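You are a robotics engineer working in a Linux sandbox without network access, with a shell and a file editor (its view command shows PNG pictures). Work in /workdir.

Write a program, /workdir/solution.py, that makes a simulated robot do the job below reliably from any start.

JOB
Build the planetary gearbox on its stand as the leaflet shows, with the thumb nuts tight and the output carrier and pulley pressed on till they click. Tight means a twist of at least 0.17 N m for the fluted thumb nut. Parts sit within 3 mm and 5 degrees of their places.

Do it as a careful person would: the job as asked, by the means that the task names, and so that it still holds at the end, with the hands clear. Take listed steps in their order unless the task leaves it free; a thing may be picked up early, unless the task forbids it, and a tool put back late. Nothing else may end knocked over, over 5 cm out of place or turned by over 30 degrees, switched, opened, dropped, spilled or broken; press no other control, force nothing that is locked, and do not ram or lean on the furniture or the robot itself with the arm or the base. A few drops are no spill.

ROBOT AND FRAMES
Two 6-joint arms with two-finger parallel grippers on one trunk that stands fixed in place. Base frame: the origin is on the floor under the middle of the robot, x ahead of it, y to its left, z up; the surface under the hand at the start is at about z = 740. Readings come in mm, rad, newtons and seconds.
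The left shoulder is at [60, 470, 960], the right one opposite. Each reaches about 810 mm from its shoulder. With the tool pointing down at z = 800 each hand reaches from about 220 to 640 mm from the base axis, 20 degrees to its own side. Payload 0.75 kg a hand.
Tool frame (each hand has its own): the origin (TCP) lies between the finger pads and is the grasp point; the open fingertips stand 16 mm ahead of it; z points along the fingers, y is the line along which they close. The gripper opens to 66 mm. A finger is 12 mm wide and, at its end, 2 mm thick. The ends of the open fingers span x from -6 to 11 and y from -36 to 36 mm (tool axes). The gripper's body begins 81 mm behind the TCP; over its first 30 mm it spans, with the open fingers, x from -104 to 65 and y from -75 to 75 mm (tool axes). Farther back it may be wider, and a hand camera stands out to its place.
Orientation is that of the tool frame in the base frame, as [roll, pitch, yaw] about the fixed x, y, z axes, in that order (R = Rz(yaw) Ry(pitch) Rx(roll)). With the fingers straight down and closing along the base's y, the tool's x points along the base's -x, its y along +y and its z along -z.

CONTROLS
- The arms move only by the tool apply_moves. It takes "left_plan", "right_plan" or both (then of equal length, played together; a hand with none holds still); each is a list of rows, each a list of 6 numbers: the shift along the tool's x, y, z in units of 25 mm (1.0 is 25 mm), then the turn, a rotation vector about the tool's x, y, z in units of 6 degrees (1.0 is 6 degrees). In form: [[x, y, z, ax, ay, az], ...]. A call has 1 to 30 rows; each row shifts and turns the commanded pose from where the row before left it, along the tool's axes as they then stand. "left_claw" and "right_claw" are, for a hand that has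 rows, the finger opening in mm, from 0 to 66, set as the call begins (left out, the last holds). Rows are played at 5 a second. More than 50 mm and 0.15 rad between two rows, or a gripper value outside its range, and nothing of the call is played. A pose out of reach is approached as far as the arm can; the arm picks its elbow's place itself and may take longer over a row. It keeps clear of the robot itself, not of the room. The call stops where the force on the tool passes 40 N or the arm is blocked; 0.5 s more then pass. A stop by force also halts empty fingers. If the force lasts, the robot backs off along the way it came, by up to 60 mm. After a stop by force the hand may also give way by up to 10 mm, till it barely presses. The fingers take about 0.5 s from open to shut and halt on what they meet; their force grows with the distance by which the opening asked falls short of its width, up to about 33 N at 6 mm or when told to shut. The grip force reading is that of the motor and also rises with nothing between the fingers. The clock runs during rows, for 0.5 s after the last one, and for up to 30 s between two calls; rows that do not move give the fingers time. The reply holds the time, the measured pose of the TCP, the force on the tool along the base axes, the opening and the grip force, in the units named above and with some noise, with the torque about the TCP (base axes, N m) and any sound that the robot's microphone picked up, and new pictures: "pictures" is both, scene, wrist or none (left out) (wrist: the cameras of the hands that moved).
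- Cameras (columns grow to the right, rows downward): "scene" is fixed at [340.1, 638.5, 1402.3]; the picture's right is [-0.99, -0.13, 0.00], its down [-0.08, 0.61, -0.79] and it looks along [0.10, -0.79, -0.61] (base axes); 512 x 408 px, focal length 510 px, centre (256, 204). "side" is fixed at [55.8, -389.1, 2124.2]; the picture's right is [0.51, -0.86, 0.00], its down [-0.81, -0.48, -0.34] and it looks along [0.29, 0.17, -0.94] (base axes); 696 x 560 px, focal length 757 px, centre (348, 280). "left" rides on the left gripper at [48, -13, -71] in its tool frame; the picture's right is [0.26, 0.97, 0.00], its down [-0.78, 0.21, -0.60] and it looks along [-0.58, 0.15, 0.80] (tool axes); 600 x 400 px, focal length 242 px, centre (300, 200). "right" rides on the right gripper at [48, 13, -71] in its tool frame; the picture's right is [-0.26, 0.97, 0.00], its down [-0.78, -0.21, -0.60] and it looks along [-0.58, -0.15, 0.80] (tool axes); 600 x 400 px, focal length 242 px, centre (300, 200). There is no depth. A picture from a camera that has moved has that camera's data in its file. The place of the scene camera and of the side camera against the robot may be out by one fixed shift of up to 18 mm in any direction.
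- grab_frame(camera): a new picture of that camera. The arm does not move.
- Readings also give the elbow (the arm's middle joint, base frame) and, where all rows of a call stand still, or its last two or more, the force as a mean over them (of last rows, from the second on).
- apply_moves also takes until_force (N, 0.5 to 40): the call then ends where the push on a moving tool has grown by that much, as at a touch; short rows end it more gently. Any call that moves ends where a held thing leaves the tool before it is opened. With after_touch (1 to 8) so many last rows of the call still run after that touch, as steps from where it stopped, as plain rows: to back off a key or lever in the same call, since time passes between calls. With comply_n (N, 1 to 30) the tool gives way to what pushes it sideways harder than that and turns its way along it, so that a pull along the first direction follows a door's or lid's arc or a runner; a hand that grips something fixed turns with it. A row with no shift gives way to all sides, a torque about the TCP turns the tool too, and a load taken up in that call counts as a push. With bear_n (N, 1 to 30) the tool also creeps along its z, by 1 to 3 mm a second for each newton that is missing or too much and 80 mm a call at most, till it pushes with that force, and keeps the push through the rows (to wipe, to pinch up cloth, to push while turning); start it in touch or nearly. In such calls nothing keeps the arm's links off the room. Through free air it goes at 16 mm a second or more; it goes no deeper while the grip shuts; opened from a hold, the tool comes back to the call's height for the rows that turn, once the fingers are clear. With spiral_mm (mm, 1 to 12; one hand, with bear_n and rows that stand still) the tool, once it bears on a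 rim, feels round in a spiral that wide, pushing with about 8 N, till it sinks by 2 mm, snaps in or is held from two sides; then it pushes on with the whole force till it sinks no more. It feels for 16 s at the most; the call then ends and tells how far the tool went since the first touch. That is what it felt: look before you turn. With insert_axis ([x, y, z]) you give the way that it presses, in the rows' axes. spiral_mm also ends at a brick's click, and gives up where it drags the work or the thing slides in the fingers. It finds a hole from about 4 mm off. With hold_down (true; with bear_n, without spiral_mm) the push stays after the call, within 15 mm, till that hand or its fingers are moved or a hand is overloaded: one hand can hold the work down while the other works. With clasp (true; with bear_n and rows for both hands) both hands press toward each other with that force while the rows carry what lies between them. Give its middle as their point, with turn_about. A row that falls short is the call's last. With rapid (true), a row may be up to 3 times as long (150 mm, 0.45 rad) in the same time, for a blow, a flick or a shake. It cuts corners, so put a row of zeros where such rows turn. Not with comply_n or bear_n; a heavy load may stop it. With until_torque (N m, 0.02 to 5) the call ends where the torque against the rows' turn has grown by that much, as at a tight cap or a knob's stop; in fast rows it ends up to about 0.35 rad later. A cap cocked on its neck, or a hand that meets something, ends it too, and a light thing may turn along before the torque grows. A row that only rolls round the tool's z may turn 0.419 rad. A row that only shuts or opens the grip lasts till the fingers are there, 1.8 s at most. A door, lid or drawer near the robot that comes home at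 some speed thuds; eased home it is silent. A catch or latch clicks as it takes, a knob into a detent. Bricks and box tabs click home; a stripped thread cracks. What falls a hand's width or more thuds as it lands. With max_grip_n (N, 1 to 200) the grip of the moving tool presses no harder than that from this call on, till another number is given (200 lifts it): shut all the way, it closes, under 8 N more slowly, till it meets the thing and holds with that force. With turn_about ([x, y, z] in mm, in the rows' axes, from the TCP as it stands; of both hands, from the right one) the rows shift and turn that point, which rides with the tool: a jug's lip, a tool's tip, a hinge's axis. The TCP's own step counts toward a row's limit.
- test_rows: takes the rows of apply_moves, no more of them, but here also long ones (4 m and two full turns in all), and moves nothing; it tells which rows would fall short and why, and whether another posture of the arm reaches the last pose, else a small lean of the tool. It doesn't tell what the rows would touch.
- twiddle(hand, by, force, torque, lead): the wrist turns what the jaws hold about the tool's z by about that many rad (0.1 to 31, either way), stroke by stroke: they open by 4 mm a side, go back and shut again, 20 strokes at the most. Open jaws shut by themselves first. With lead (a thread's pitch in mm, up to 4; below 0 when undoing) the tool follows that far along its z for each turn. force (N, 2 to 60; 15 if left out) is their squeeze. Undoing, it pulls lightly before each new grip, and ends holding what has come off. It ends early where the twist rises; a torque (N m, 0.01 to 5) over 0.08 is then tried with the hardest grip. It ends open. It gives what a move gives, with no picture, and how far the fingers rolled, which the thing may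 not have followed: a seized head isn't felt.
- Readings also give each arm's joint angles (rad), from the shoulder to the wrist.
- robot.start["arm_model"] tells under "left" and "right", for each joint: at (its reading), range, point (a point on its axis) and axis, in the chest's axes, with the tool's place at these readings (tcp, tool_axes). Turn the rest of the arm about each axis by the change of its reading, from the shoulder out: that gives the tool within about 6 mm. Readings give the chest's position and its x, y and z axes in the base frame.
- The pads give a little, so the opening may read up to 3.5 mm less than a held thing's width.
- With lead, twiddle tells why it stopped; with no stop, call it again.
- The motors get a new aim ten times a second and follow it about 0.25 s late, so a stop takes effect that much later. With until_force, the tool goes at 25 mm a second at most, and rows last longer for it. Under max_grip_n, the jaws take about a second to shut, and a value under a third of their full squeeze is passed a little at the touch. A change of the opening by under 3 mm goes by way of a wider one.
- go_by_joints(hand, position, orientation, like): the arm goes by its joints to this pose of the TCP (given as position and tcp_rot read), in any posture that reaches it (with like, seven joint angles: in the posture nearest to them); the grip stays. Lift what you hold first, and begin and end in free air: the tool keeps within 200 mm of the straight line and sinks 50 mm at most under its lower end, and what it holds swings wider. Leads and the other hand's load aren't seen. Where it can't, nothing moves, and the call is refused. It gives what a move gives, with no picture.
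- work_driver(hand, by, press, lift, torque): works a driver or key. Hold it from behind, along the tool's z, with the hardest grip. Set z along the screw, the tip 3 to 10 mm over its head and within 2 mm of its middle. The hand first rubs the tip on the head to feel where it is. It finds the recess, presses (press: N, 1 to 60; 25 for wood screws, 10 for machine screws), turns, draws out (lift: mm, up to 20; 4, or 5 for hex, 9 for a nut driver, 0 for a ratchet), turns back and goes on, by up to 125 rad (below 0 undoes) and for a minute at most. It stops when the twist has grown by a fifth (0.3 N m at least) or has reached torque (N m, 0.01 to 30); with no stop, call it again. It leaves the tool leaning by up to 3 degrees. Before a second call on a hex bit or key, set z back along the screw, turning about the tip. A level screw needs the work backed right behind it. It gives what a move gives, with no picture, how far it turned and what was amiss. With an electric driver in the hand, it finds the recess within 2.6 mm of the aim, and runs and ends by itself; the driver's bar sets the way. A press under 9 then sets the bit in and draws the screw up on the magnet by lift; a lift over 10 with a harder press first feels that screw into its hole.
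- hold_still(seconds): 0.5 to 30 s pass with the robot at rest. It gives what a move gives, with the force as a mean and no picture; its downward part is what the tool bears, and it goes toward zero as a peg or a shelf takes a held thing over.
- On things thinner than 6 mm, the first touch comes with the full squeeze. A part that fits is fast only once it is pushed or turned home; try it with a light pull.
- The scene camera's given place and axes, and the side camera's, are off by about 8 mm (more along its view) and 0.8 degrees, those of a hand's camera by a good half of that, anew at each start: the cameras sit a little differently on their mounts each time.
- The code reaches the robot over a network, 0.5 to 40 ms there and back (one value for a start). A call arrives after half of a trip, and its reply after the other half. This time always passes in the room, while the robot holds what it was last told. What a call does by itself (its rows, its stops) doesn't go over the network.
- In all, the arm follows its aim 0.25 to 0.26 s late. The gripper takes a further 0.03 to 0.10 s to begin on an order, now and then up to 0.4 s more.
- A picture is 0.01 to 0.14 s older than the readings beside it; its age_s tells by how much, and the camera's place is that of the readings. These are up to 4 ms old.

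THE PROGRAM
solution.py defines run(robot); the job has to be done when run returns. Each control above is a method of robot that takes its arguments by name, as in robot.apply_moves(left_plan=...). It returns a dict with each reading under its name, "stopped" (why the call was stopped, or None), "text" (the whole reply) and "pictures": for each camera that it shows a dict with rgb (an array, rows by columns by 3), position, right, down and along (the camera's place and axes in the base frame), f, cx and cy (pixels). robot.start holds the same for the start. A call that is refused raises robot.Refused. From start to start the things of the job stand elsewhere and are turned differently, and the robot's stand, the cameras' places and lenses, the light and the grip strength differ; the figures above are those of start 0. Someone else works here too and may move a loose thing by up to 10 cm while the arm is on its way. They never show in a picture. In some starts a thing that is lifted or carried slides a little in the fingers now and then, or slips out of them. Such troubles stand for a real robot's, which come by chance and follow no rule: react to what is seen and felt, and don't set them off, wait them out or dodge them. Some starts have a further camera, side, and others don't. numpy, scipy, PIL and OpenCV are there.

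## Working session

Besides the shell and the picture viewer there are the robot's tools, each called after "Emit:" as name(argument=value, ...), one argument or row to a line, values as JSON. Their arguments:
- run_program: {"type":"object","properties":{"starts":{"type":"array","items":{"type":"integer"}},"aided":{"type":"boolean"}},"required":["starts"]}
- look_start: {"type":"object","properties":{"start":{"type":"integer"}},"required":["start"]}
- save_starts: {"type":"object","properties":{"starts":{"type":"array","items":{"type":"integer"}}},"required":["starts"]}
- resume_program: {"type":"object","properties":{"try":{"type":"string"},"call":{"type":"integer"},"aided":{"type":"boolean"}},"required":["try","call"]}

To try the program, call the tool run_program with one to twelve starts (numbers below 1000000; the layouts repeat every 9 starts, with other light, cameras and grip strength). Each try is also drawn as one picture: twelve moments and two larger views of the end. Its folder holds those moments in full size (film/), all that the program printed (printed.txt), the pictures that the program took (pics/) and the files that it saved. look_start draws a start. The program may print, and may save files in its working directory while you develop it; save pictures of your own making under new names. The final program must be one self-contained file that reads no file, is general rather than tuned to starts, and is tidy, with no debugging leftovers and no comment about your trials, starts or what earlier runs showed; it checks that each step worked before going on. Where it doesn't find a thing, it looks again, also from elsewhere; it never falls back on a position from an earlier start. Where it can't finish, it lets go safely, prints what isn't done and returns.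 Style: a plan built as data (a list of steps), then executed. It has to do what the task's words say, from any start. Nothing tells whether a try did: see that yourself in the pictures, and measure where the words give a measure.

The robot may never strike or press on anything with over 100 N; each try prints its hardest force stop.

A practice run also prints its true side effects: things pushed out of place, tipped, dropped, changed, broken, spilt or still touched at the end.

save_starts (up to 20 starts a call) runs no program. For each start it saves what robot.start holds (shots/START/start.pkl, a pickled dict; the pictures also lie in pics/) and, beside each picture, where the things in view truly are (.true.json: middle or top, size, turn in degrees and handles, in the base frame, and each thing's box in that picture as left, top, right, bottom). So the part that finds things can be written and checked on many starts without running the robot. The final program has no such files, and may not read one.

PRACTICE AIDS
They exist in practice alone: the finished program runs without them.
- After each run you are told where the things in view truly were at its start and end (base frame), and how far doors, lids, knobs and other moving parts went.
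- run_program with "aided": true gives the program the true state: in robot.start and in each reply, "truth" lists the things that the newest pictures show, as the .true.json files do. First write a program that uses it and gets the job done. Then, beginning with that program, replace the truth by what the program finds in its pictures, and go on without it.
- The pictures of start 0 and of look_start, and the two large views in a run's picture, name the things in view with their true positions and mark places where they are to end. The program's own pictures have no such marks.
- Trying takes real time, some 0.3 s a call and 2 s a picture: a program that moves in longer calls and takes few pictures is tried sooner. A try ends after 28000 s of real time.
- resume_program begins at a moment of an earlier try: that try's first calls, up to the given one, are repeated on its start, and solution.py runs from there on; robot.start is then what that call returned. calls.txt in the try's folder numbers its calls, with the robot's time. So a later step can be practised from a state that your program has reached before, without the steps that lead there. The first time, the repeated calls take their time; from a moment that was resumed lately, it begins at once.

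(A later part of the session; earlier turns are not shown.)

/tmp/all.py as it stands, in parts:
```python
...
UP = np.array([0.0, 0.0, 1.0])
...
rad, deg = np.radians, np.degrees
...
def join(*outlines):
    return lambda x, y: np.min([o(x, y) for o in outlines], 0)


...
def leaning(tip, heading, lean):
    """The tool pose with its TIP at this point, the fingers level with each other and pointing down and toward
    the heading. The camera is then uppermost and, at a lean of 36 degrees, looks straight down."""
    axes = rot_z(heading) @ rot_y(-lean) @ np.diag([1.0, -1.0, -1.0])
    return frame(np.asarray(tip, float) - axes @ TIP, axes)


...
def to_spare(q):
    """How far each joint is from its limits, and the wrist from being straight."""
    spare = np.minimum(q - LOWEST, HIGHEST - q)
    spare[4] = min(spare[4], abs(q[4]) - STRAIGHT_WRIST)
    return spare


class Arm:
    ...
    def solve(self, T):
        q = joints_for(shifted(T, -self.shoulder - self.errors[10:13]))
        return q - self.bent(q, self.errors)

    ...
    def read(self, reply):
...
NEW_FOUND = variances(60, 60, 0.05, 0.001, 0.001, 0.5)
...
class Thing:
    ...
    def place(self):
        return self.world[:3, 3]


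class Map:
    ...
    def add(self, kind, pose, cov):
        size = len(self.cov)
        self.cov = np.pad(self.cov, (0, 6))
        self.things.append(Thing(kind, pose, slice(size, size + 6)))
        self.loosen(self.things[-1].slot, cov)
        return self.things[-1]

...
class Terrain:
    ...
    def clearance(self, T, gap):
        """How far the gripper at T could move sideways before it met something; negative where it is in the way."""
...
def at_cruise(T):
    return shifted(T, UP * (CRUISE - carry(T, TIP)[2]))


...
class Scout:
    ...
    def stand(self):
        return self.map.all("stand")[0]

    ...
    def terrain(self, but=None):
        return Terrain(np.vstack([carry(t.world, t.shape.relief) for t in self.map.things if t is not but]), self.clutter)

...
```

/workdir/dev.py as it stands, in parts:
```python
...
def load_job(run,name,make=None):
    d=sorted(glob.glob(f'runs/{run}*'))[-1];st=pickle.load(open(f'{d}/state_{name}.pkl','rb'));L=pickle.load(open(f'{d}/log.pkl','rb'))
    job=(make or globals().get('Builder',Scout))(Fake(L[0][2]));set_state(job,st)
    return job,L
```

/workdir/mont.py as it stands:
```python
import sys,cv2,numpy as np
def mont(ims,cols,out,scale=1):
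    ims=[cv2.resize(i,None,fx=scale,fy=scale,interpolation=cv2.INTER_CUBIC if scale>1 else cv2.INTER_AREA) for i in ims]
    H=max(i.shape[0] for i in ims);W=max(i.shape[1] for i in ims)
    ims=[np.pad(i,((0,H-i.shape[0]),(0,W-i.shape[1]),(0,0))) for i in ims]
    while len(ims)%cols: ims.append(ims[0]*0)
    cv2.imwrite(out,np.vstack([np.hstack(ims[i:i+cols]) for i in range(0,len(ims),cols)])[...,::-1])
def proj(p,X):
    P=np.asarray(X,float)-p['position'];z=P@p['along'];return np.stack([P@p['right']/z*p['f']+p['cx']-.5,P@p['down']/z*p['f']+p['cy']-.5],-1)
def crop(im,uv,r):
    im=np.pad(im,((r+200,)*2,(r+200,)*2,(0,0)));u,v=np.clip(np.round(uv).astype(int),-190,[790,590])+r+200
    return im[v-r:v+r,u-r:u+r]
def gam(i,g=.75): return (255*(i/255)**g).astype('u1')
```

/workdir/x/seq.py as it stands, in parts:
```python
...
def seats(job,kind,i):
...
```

View /workdir/start0/pics/000_scene.png

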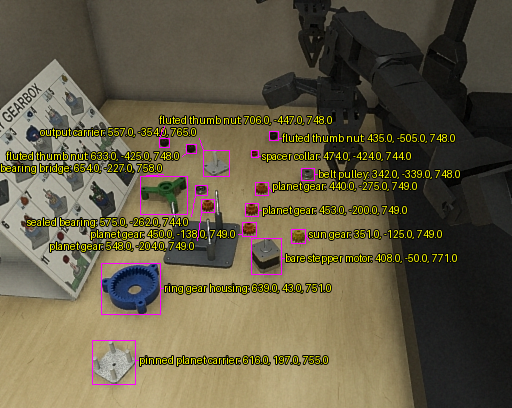

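```bash
cd /workdir && ls runs | tail -5; ls runs/020_start1; cat runs/020_start1/notes.txt | cut -c1-220 | tail -150
```

```text
018_start1
019_start1
019_start9
020_start1
020_start9
calls.txt
film
film.png
log.pkl
notes.txt
pics
printed.txt
solution.py
state_carrier0_done.pkl
state_carrier0_hover.pkl
state_carrier0_picked.pkl
state_motor0_done.pkl
state_motor0_hover.pkl
state_motor0_picked.pkl
state_planet0_blocked.pkl
state_planet0_hover.pkl
state_planet0_picked.pkl
state_ring0_done.pkl
state_ring0_hover.pkl
state_ring0_picked.pkl
state_sun0_done.pkl
state_sun0_hover.pkl
state_sun0_picked.pkl
state_survey.pkl
[64] off 0.5 0.4 -0.0 | 0.1 -0.1 0.0 F -2.5 -2.2 0.2 gap 4.5
[67] look right sta:0.77/0.9 mot:0.79/0.5 bri:0.69/0.3 rin:0.72/0.8 jit -0.1 -0.1 0.1
[67] PLACED motor off 0.0 -0.0 0.5 | 0.3 0.2 -0.1 truth [585.0, -40.0, 777.0] yaw -180.0 tilt 0
[68] MARK motor0_done
[68] PICK ring left -13.5 42.0 17.4 5.2
[71] look left sta:0.52/1.2 bri:0.69/2.7 rin:0.71/1.8 pla:0.67/2.0 jit 0.0 -0.4 0.3
[73] look left rin:0.64/2.1 jit -0.2 0.2 0.2
[74] miss 0.0 1.1 -3.6 | -0.2 0.0 0.2 F -2.8 2.7 2.0 gap 17.2
[75] look left rin:0.66/2.1 jit -0.2 0.3 0.2
[80] miss -0.2 -0.2 0.4 | -0.3 -0.5 -0.2 F -4.5 2.7 0.4 gap 17.2
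[81] closed miss -0.4 -0.4 0.2 | -0.5 -0.7 -0.2 F -3.0 1.7 0.9 gap 9.5
[83] look left rin*:0.65/1.7 jit 0.0 0.0 0.0
[83] in hand change 1.4 -0.3 0.6 -0.7 -0.1 2.0 gap 9.5 681.4 160.1 767.5 truth [694.0, 153.0, 777.0] yaw -87.0 tilt 1
[84] MARK ring0_picked
[86] look left sta:0.64/0.6 rin*:0.60/5.3 bri:0.71/0.9 out:0.72/0.8 pul:0.69/1.4 bea:0.69/0.8 nut:0.70/1.9 col:0.73/2.0 jit 0.1 -0.2 -0.2
[88] look left sta:0.70/1.0 rin*:0.66/2.3 bri:0.69/1.2 out:0.72/0.9 pul:0.62/0.9 bea:0.64/0.2 nut:0.67/2.3 col:0.74/0.6 jit 0.1 0.0 -0.2
[90] look left sta:0.74/0.8 rin*:0.66/1.8 bri:0.67/1.0 out:0.74/0.8 bea:0.66/0.4 nut:0.67/1.5 col:0.79/0.8 jit -0.0 0.1 -0.2
[99] look left sta:0.75/0.6 rin*:0.66/2.8 bri:0.70/0.5 out:0.73/0.7 pul:0.59/1.4 bea:0.67/0.4 nut:0.66/0.6 col:0.76/1.0 jit 0.1 0.0 0.0
[99] off 0.7 -0.3 63.8 | -0.7 -0.4 -0.1 F 0.9 -1.2 -1.8 gap 9.0 truth [593.0, -40.0, 858.0] yaw -90.0 tilt 1
[99] MARK ring0_hover
[100] off 0.7 -0.3 61.0 | -0.7 -0.5 -0.2 F 4.9 -5.1 -2.5 gap 9.0
[101] off 0.7 -0.4 60.7 | -0.7 -0.6 -0.4 F 5.1 -4.9 -1.4 gap 9.0
[102] off 0.4 0.4 61.5 | -0.5 -0.4 -0.2 F -2.1 2.4 -2.1 gap 9.0
[103] off 0.5 0.3 61.9 | -0.5 -0.5 -0.2 F 0.5 0.8 -1.2 gap 9.0
[104] off 0.4 -1.3 61.3 | -0.9 -0.6 -0.3 F 3.9 -4.4 -1.4 gap 9.0
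[105] off -0.6 -0.6 56.5 | -0.8 -0.5 -0.5 F 4.5 -4.8 -1.1 gap 9.0
[106] off -0.2 0.8 58.4 | -0.6 -0.4 0.1 F -4.0 4.5 0.3 gap 9.0
[107] off 0.2 -0.1 56.6 | -0.5 -0.4 0.1 F -3.9 3.9 0.0 gap 9.0
[108] off 0.4 0.4 53.7 | -0.0 0.0 0.0 F -3.9 5.6 -0.2 gap 9.0
[109] off 1.2 -0.4 53.2 | -0.1 -0.4 0.1 F 0.1 0.3 1.2 gap 9.0
[110] off -0.0 -0.1 47.3 | 0.3 -0.1 -0.2 F -3.0 3.7 -0.7 gap 9.0
[111] off 0.0 -0.0 44.3 | 0.1 0.1 -0.0 F -3.3 3.7 -0.3 gap 9.0
[112] off -0.2 0.7 40.1 | 0.1 0.4 0.3 F -2.4 3.9 0.5 gap 9.0
[113] off 0.4 -0.5 39.9 | -0.1 0.1 0.1 F 0.1 0.0 0.8 gap 9.0
[114] off 1.0 -0.5 39.1 | -0.2 -0.0 0.2 F 0.1 1.0 1.8 gap 9.0
[115] off 0.8 -0.4 36.1 | -0.2 -0.1 0.1 F 0.5 -0.3 0.7 gap 9.0
[116] off 0.4 -0.3 33.6 | -0.2 -0.0 0.1 F 0.6 -0.6 0.9 gap 9.0
[117] off -0.0 0.1 30.0 | -0.1 0.0 0.1 F -0.9 0.9 0.4 gap 9.0
[118] off -0.4 0.8 25.0 | 0.0 0.3 0.2 F -0.8 0.7 0.7 gap 9.0
[119] off -0.2 0.3 23.0 | -0.0 0.3 0.1 F -2.2 2.5 0.5 gap 9.0
[120] off -0.1 0.5 20.4 | 0.0 0.3 0.1 F -0.6 1.6 0.5 gap 9.0
[121] off -0.1 0.5 14.6 | -0.1 0.1 0.1 F 2.4 -2.0 0.3 gap 9.0
[122] off 0.0 0.4 14.3 | 0.1 -0.0 -0.3 F -2.6 3.2 0.1 gap 9.0
[123] off -0.1 0.8 10.6 | 0.1 0.2 0.0 F -3.2 4.5 0.7 gap 9.0
[124] off 0.2 -0.1 9.4 | -0.0 -0.0 -0.1 F -1.7 2.0 0.5 gap 9.0
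[125] off -0.1 0.5 4.4 | 0.0 0.2 0.1 F -2.7 4.5 0.5 gap 9.0
[126] off 0.6 -0.0 2.8 | 0.1 -0.2 0.0 F 0.6 0.2 0.0 gap 9.0
[127] off 0.3 -0.0 0.1 | 0.2 -0.3 0.0 F -4.4 5.3 2.2 gap 9.0
[130] look left sta:0.62/1.6 rin:0.69/0.6 bri:0.70/0.6 out:0.75/0.4 pla:0.73/0.3 bea:0.61/0.3 jit 0.0 0.3 -0.1
[130] PLACED ring off 0.1 -0.3 0.2 | 0.0 -0.3 0.3 truth [592.0, -41.0, 795.0] yaw -90.0 tilt 0
[131] MARK ring0_done
[131] PICK carrier left -73.9 42.0 23.8 12.1
[132] TRAVEL clock: 228.1
left_position: [610.6, 62.9, 1004.6]
left_tcp_rot: [-2.74, -1.187, -1.063]
left_contact_force: [3.9, -2.2, -2.3]
left_torque: [0.0, 0.0, 0.06]
left_finger_gap: 24.0
left_gripper_force: 0.
[133] look left sta:0.75/3.9 jit -0.3 0.0 -0.4
[133] PICK carrier left -84.0 46.0 23.8 12.1
[135] look left sta:0.69/0.8 rin:0.58/1.4 car:0.71/1.9 sun:0.70/0.3 pla:0.72/0.4 jit -0.1 0.0 -0.2
[137] look left car:0.71/1.5 jit 0.2 0.2 -0.1
[138] miss 1.3 1.0 -4.6 | 0.1 -0.3 0.1 F -1.4 1.3 -0.1 gap 24.0
[139] look left car:0.71/1.2 jit 0.0 0.1 -0.1
[140] miss 0.5 -0.5 -0.6 | 0.1 -0.3 -0.1 F -1.4 1.6 1.6 gap 24.0
[141] closed miss -0.0 -0.7 -0.6 | -0.1 0.2 0.3 F -1.7 0.8 1.7 gap 6.0
[143] look left car*:0.70/0.6 jit 0.0 0.0 0.0
[143] in hand change 0.1 0.3 -0.3 0.0 0.6 1.3 gap 6.0 461.3 139.7 770.7 truth [467.0, 134.0, 786.0] yaw -53.0 tilt 0
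[144] MARK carrier0_picked
[146] look left sta:0.79/0.8 rin:0.76/0.1 car*:0.71/0.3 bri:0.68/1.7 out:0.72/0.7 pla:0.72/0.5 jit 0.3 -0.2 -0.2
[148] look left sta:0.64/2.5 rin:0.72/1.6 car*:0.68/0.6 bri:0.67/0.5 out:0.71/0.6 pul:0.63/0.9 pla:0.73/0.8 pla:0.72/0.4 nut:0.70/0.4 col:0.76/0.5 jit 0.1 0.6 -0.5
[150] look left sta:0.68/2.0 rin:0.70/1.2 car*:0.68/1.1 bri:0.70/0.5 out:0.71/0.7 pul:0.48/0.8 pla:0.74/0.8 pla:0.75/0.4 nut:0.72/1.3 col:0.75/0.5 jit 0.3 0.3 -0.3
[159] look left sta:0.65/1.6 rin:0.71/0.7 car*:0.66/0.8 bri:0.69/0.7 out:0.73/0.4 pul:0.50/0.6 pla:0.73/0.7 pla:0.75/0.4 nut:0.72/1.0 col:0.76/0.4 jit 0.1 0.3 -0.2
[159] off -0.5 1.4 20.8 | 0.4 -0.4 -0.1 F -1.6 1.9 0.2 gap 6.0 truth [584.0, -41.0, 825.0] yaw 0.0 tilt 1
[159] MARK carrier0_hover
[160] off -0.3 1.5 18.1 | 0.1 -0.3 -0.2 F 2.0 -1.1 1.5 gap 6.0
[161] off -0.1 -0.2 19.4 | -0.2 0.2 0.4 F -1.0 1.1 -0.1 gap 6.0
[162] off -1.0 0.8 18.2 | 0.1 0.2 -0.1 F -1.8 1.8 0.1 gap 6.0
[163] off 0.2 -0.3 15.7 | 0.1 0.1 -0.0 F -3.2 3.1 0.9 gap 6.0
[164] off -0.0 -0.5 14.3 | 0.0 0.1 -0.1 F -2.2 2.2 1.2 gap 6.0
[165] off 0.7 0.2 9.3 | 0.2 -0.3 -0.1 F -3.2 2.8 0.6 gap 6.0
[166] off 0.9 0.0 8.2 | 0.2 -0.3 -0.0 F -1.3 0.9 0.9 gap 6.0
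[167] off 1.2 0.5 3.3 | 0.3 -0.5 -0.2 F -2.0 3.0 1.2 gap 5.8
[168] off 0.2 -1.1 3.1 | -0.2 0.1 0.1 F -1.0 0.6 1.1 gap 6.0
[169] off 0.5 -1.0 0.5 | -0.1 0.0 0.1 F -1.1 0.4 2.0 gap 6.0
[172] look left sta:0.65/1.5 rin:0.70/1.1 car:0.71/1.2 mot:0.66/1.1 bri:0.70/0.6 out:0.73/0.5 pul:0.49/1.0 pla:0.74/0.5 pla:0.75/0.4 nut:0.73/1.1 col:0.76/0.4 jit 0.2 0.3 -0.0
[172] PLACED carrier off -0.0 -0.6 0.7 | -0.4 0.2 0.1 truth [586.0, -40.0, 805.0] yaw 0.0 tilt 0
[173] MARK carrier0_done
[173] PICK sun right 86.5 46.0 31.6 8.3
[176] look right sta:0.75/0.9 rin:0.74/0.7 car:0.77/1.0 mot:0.78/0.5 pla:0.76/1.1 sun:0.70/1.5 pla:0.65/1.1 pla:0.71/1.1 jit -0.0 0.0 0.0
[178] look right sta:0.70/1.2 sun:0.72/1.4 pla:0.69/1.0 jit 0.2 -0.3 0.3
[179] miss -0.3 0.4 -3.1 | 0.2 0.1 0.2 F -1.9 -1.3 0.8 gap 31.8
[180] look right sun:0.73/1.5 pla:0.68/0.9 jit 0.1 -0.2 0.2
[181] miss -0.0 -0.4 -0.3 | -0.1 0.2 0.1 F -2.6 -1.9 1.1 gap 31.8
[182] closed miss -0.7 -1.3 -0.2 | -0.3 0.1 0.1 F -1.7 -0.8 1.9 gap 13.5
[184] look right sta:0.67/0.8 rin:0.49/1.0 mot:0.47/0.3 sun*:0.69/0.6 pla:0.69/0.7 jit -0.1 0.0 0.2
[184] in hand change -0.1 -0.5 -0.2 -0.5 0.3 -0.1 gap 13.5 460.8 -62.3 769.2 truth [466.0, -67.0, 779.0] yaw -94.0 tilt 0
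[185] MARK sun0_picked
[187] look right sta:0.73/0.4 rin:0.76/0.7 car:0.71/0.8 mot:0.77/0.4 sun*:0.70/0.8 bri:0.71/0.6 bea:0.69/0.8 jit -0.0 0.0 -0.0
[189] look right sta:0.77/0.9 rin:0.75/0.3 car:0.73/0.6 sun*:0.71/0.9 bri:0.69/0.7 jit -0.1 -0.1 -0.1
[191] look right sta:0.73/0.5 rin:0.74/0.5 car:0.74/0.9 sun*:0.72/0.5 bri:0.67/0.4 jit -0.0 -0.1 0.0
[200] look right sta:0.73/0.7 rin:0.75/0.5 car:0.74/0.5 sun*:0.71/0.4 bri:0.67/0.5 jit -0.1 -0.1 0.0
[200] off -0.2 0.1 18.1 | -0.1 -0.2 -0.3 F -3.4 -3.8 0.7 gap 13.5 truth [585.0, -40.0, 821.0] yaw 179.0 tilt 0
[200] MARK sun0_hover
[201] off -2.3 1.4 17.6 | 0.3 0.3 0.1 F 0.9 1.3 1.8 gap 13.5
[202] off -1.3 0.2 14.2 | 0.1 0.0 0.2 F 1.8 1.9 0.4 gap 13.5
[203] off 0.2 -0.7 14.1 | -0.1 -0.2 -0.2 F -3.3 -4.2 1.5 gap 13.5
[204] off -0.5 1.1 13.5 | 0.3 0.0 0.3 F -0.2 -0.4 3.7 gap 13.5
[205] off -0.3 0.7 13.3 | -0.0 0.0 0.2 F -3.5 -4.3 2.1 gap 13.5
[206] off -0.2 1.2 13.3 | 0.2 0.1 0.1 F -2.1 0.1 4.1 gap 13.5
[207] off 0.2 -0.3 9.4 | 0.0 -0.1 -0.0 F -0.1 -0.5 -0.1 gap 13.5
[208] off -0.4 0.2 7.2 | 0.2 0.2 -0.2 F -0.7 -1.8 0.7 gap 13.5
[209] off -0.3 0.1 4.9 | 0.3 0.3 -0.4 F -0.2 -1.2 0.9 gap 13.5
[210] off 0.1 -0.7 1.3 | -0.2 -0.1 -0.0 F -2.4 -4.0 2.4 gap 13.5
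[211] off -0.1 -0.0 1.1 | -0.0 -0.0 -0.1 F -3.0 -4.1 3.4 gap 13.5
[212] off -0.1 0.7 0.8 | 0.1 -0.0 -0.2 F -4.6 -4.2 5.5 gap 13.5
[213] off -0.1 1.2 0.5 | 0.2 -0.2 0.1 F -3.2 -3.1 6.3 gap 13.5
[216] look right sta:0.79/0.2 rin:0.73/2.8 car:0.76/3.9 sun:0.76/1.2 bri:0.68/1.7 jit 0.4 -0.1 0.2
[216] PLACED sun off -0.2 0.1 0.9 | -0.7 0.3 -2.9 truth [585.0, -40.0, 804.0] yaw 177.0 tilt 0
[217] MARK sun0_done
[217] PICK planet right 73.6 34.0 31.6 6.0
[219] look right sta:0.77/1.1 rin:0.71/3.1 car:0.77/2.1 sun:0.75/0.7 pul:0.65/0.7 pla:0.71/0.4 pla:0.71/1.6 jit -0.1 0.4 0.3
[221] look right pla:0.74/1.7 pla:0.73/0.8 jit 0.0 -0.2 0.3
[222] miss 1.6 0.7 0.3 | 0.3 -0.8 0.0 F -3.7 -1.7 1.6 gap 31.5
[223] look right bri:0.70/0.9 pla:0.68/1.6 pla:0.72/0.7 jit 0.1 -0.2 0.3
[227] miss 0.4 0.4 0.6 | 0.3 -0.7 -0.1 F -1.6 -1.4 0.6 gap 31.5
[228] closed miss 0.6 0.1 0.7 | 0.2 -0.6 -0.3 F 0.8 0.4 0.8 gap 14.0
[230] look right sta:0.73/1.1 pla*:0.69/1.1 pla:0.72/0.6 jit 0.0 -0.1 0.3
[230] in hand change 0.1 -0.5 0.8 -0.2 0.7 -0.2 gap 14.0 554.3 -127.6 771.7 truth [559.0, -133.0, 780.0] yaw 38.0 tilt 0
[231] MARK planet0_picked
[233] look right sta:0.73/1.3 rin:0.75/1.6 car:0.73/0.7 sun:0.77/0.5 pla*:0.71/0.3 pla:0.74/1.2 jit -0.2 -0.1 0.1
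[235] look right sta:0.70/1.5 rin:0.74/1.6 car:0.73/0.8 sun:0.73/0.7 pla*:0.69/0.9 jit -0.3 -0.1 0.1
[237] look right sta:0.68/1.2 rin:0.75/1.4 car:0.74/2.3 sun:0.70/0.7 pla*:0.70/0.3 jit -0.1 -0.1 0.1
[246] look right sta:0.66/0.9 rin:0.75/1.1 car:0.31/1.0 sun:0.71/1.7 pla*:0.30/0.5 jit 0.1 0.1 0.1
[246] off -8.3 -2.1 27.6 | 0.1 -1.3 -0.1 F -5.8 -3.5 0.5 gap 0.0 truth [470.0, -131.0, 749.0] yaw 84.0 tilt 0
[246] MARK planet0_hover
[247] off -4.4 -0.6 25.3 | 0.4 -1.3 -0.2 F -4.2 -3.4 0.1 gap 0.0
[248] off -1.7 -1.5 24.5 | 0.2 -1.7 -0.6 F -3.5 -2.0 0.2 gap 0.0
[249] off -2.0 -1.6 20.9 | 0.1 -1.6 -0.5 F -4.5 -1.7 0.2 gap 0.0
[250] off -4.2 -1.6 7.1 | 0.3 -0.7 -1.1 F 6.7 2.4 0.9 gap 0.0
[251] off -2.9 -1.3 10.5 | 0.4 -1.1 -1.0 F 2.6 2.1 0.5 gap 0.0
[252] off -2.7 -1.7 7.9 | 0.4 -1.1 -1.1 F 2.1 1.6 0.8 gap 0.0
[253] off -2.5 -0.9 8.8 | 0.5 -1.4 -0.6 F -5.3 -2.3 0.2 gap 0.0
[254] off -1.7 -0.6 8.6 | 0.6 -1.8 -0.5 F 0.6 1.1 0.6 gap 0.0
[255] off -2.2 -1.1 6.2 | 0.5 -1.7 -0.5 F -4.9 -3.3 2.0 gap 0.0
[256] off -1.0 0.0 5.5 | 0.8 -1.9 -0.8 F 3.6 1.6 8.0 gap 0.0
[257] look right sta:0.57/1.3 rin:0.72/0.6 car:0.29/1.2 sun:0.57/3.9 pla*:0.33/0.6 jit -0.1 -0.3 -0.0
[257] BLOCKED off -1.6 0.0 5.6 | 0.9 -1.9 -0.8 F 3.9 2.0 7.4 gap 0.0 truth [470.0, -131.0, 749.0] yaw 84.0 tilt 0
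[257] MARK planet0_blocked
```

```bash
cd /workdir && cat > /tmp/p1.py <<'E'
from dev import *
exec(open('x/seq.py').read())
job,L=load_job('020_start1','sun0_done',Job)
print(job.stand.place,[ (t.kind,t.place.round()) for t in job.map.things if t.built_in])
ter=job.terrain()
for i in range(4):
    seat=seats(job,'planet',i)
    print('planet',i,seat[:3,3])
    for arm in job.arms:
      for lean in (30,34,38,42,46,50,54):
        row=[]
        for h in range(-120,125,5):
            T=leaning(seat[:3,3]+14*UP,rad(h),rad(lean))
            sp=np.minimum(to_spare(arm.solve(T)),to_spare(arm.solve(at_cruise(T))))
            c=ter.clearance(T,14.6+5)
            row.append('.' if sp.min()<0 else 'x' if c<0 else str(c) if sp[2]>.15 and sp[4]>.1 else 'abcdefghi'[c])
        if set(row)!={'.'}: print(arm.side[0],lean,''.join(row))
    job.map.add('planet',seat,NEW_FOUND);ter=job.terrain()
E
./py /tmp/p1.py
```

```text
[579.91 -34.14 740.03] [('stand', array([580., -34., 740.])), ('motor', array([580., -34., 746.])), ('sun', array([580., -34., 795.])), ('ring', array([580., -34., 784.])), ('carrier', array([580., -34., 789.]))]
planet 0 [603.96 -34.31 793.6 ]
l 46 .............x...x...............................
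l 50 ............xxx..xxx.............................
l 54 ...........xxxx..xxxx............................
r 34 ............................d1....xxx............
r 38 ..........................xxx10..xxxxxx..........
r 42 ........................xxxxxxx..xxxxxxx.........
r 46 ........................xxxxxxx..xxxxxxxx........
r 50 .......................xxxxxxxx...xxxxxxx........
r 54 .......................xxxxxxx....xxxxxxx........
planet 1 [579.82 -10.45 793.6 ]
l 38 ...........xxx...22cb............................
l 42 ..........xxxx...2221x...........................
l 46 .........xxxxx2..2220xx..........................
l 50 ........xxxxxxb..d221xxx.........................
l 54 ........xxxxxxc...d30xxx.........................
r 34 ............................xxx...xxab...........
r 38 ..........................xxxxx...xxx01a.........
r 42 .........................xxxxxxx..xxxxxxx........
r 46 ........................xxxxxxxx..xxxxxxxx.......
r 50 ........................xxxxxxxx..xxxxxxxx.......
r 54 .......................xxxxxxxx....xxxxxxx.......
planet 2 [555.96 -34.6  793.6 ]
l 38 ...........xx....1ce.............................
l 42 .........bxxxx...0344e...........................
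l 46 ........a1xxxx..x03444e..........................
l 50 .......xx1xxxx..xb34444..........................
l 54 .......xx1xxxx....e44444.........................
r 30 ........................e44444....xxxxx1c........
r 34 .......................e4444443...xxxxx120x......
r 38 ......................e44444443...xxxxx120x......
r 42 ......................4444444440..xxxxx120xx.....
r 46 .....................e44444444eb..xxxxx11xxx.....
r 50 .....................444444444e....xxxx11xxxx....
r 54 .....................444444444d....xxxx01xxxx....
planet 3 [580.11 -58.45 793.6 ]
l 46 .............x...x...............................
l 50 ...........xxx..xxxx.............................
l 54 ...........xxxx.xxxx.............................
r 30 ........................xxxx02...330xxxx.........
r 34 .......................xxxxx02...430xxxxxx.......
r 38 ......................xxxxxx033..430xxxxxx.......
r 42 .....................xxxxxxx033..430xxxxxxx......
r 46 .....................xxxxxxx02d..ed0xxxxxxxx.....
r 50 .....................xxxxxxx0d....c0xxxxxxxx.....
r 54 .....................xxxxxxx0d....c0xxxxxxxx.....
```

```bash
cd /workdir && sed -i 's/seat=seats(job,.planet.,i)/seat=shifted(seats(job,"planet",i),UP*5)/; s/job.map.add(.planet.,seat,NEW_FOUND)/job.map.add("planet",shifted(seat,-UP*5),NEW_FOUND)/' /tmp/p1.py && ./py /tmp/p1.py; cat runs/020_start1/printed.txt | tail -20; ./py - <<'E'
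import pickle
L=pickle.load(open('runs/020_start1/log.pkl','rb'))
print(L[212][2]['text']);print(L[215][2]['truth'][:3]); print(L[212][2].keys())
E
```

```text
[579.91 -34.14 740.03] [('stand', array([580., -34., 740.])), ('motor', array([580., -34., 746.])), ('sun', array([580., -34., 795.])), ('ring', array([580., -34., 784.])), ('carrier', array([580., -34., 789.]))]
planet 0 [603.96 -34.31 798.6 ]
l 46 .............x...d...............................
l 50 ............xx1..30x.............................
l 54 ...........xxxx..xxxx............................
r 34 ............................e4....4dc............
r 38 ..........................b4444..44322c..........
r 42 ........................dxx0x00..44xxxxx.........
r 46 ........................xxxxxx0..10xxxxxx........
r 50 .......................xxxxxxxad.baxxxxxx........
r 54 .......................xxxxxxx....xxxxxxxx.......
planet 1 [579.82 -10.45 798.6 ]
l 38 ...........xxx...44db............................
l 42 ..........xxxx...4431x...........................
l 46 .........xxxxx2..4430xx..........................
l 50 ........xxxxxx1..e431xxx.........................
l 54 ........xxxxxxc...e30xxx.........................
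r 34 ............................xx0...44ee...........
r 38 ..........................xxxx0...44444g.........
r 42 .........................xxxxx01..344464d........
r 46 ........................xxxxxxxx..xx24310x.......
r 50 .......................xxxxxxxxx..ax1xxxxx.......
r 54 .......................xxxxxxxx....xxxxxxx.......
planet 2 [555.96 -34.6  798.6 ]
l 38 ...........xx....1ee.............................
l 42 .........bxxxx...1444e...........................
l 46 ........d1xxxx..x14444e..........................
l 50 .......a21xxxx..xb44444..........................
l 54 .......021xxxx....e44444.........................
r 30 ........................e44444....xxxxx2e........
r 34 .......................e4444444...xxxxx144d......
r 38 ......................e44444444...xxxxx1443......
r 42 ......................4444444442..xxxxx1433c.....
r 46 .....................e44444444ec..xxxxx131xx.....
r 50 .....................444444444e....xxxx130xxx....
r 54 .....................444444444e....xxxx030xxx....
planet 3 [580.11 -58.45 798.6 ]
l 46 .............x...a...............................
l 50 ...........x1x..x0xx.............................
l 54 ..........xxxxx.xxxx.............................
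r 30 ........................xxxx03...630xxxx.........
r 34 .......................xxxxx03...630xxxxxx.......
r 38 ......................xxxxxx034..630xxxxxx.......
r 42 .....................xxxxxxx034..430xxxxxxx......
r 46 .....................xxxxxxx02e..gd0xxxxxxxx.....
r 50 .....................xxxxxxx0d....c0xxxxxxxx.....
r 54 .....................xxxxxxx0d....c0xxxxxxxx.....
clock: 336.0
left_position: [318.4, 329.4, 933.3]
left_tcp_rot: [3.072, -0.78, 0.028]
left_contact_force: [0.2, -0.1, -0.1]
left_torque: [0.01, 0.01, 0.03]
left_finger_gap: 12.0
left_gripper_force: 0.1
left_joint angles: [0.834, -0.394, 0.0, 2.63, -1.108, 0.578, -1.443]
left_elbow: [20.0, 514.9, 1260.1]
right_position: [571.1, -35.3, 819.9]
right_tcp_rot: [3.058, -0.838, 0.086]
right_contact_force: [-3.2, -3.1, 6.3]
right_torque: [-0.05, -0.11, -0.06]
right_finger_gap: 13.5
right_gripper_force: 22.0
right_joint angles: [0.881, 1.04, 0.0, 0.895, 2.234, -0.841, 1.337]
right_elbow: [244.1, -247.2, 1059.9]
right joints allow a turn about the tool's z of: [1.571, -4.363]
chest position: [-0.1, 0.1, 960.0]
chest axes: [[1.0, 0.0, 0.0002], [0.0, 1.0, 0.0], [-0.0002, 0.0, 1.0]]
[{'name': 'sun gear', 'centre': [585.0, -40.0, 804.0], 'size': [27.0, 27.0, 19.0], 'yaw': 177.0, 'tilt': 0, 'foot_top_z': [794.0, 813.0]}, {'name': 'bare stepper motor', 'centre': [585.0, -40.0, 777.0], 'size': [42.0, 42.0, 62.0], 'yaw': -180.0, 'tilt': 0, 'foot_top_z': [746.0, 808.0]}, {'name': 'ring gear housing', 'centre': [591.0, -40.0, 795.0], 'size': [103.0, 102.0, 21.0], 'yaw': -90.0, 'tilt': 0, 'foot_top_z': [784.0, 805.0]}]
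dict_keys(['stopped', 'text', 'clock', 'left_position', 'left_tcp_rot', 'left_contact_force', 'left_torque', 'left_finger_gap', 'left_gripper_force', 'left_joint angles', 'left_elbow', 'right_position', 'right_tcp_rot', 'right_contact_force', 'right_torque', 'right_finger_gap', 'right_gripper_force', 'right_joint angles', 'right_elbow', "right joints allow a turn about the tool's z of", 'chest position', 'chest axes', 'truth', 'pictures'])
```

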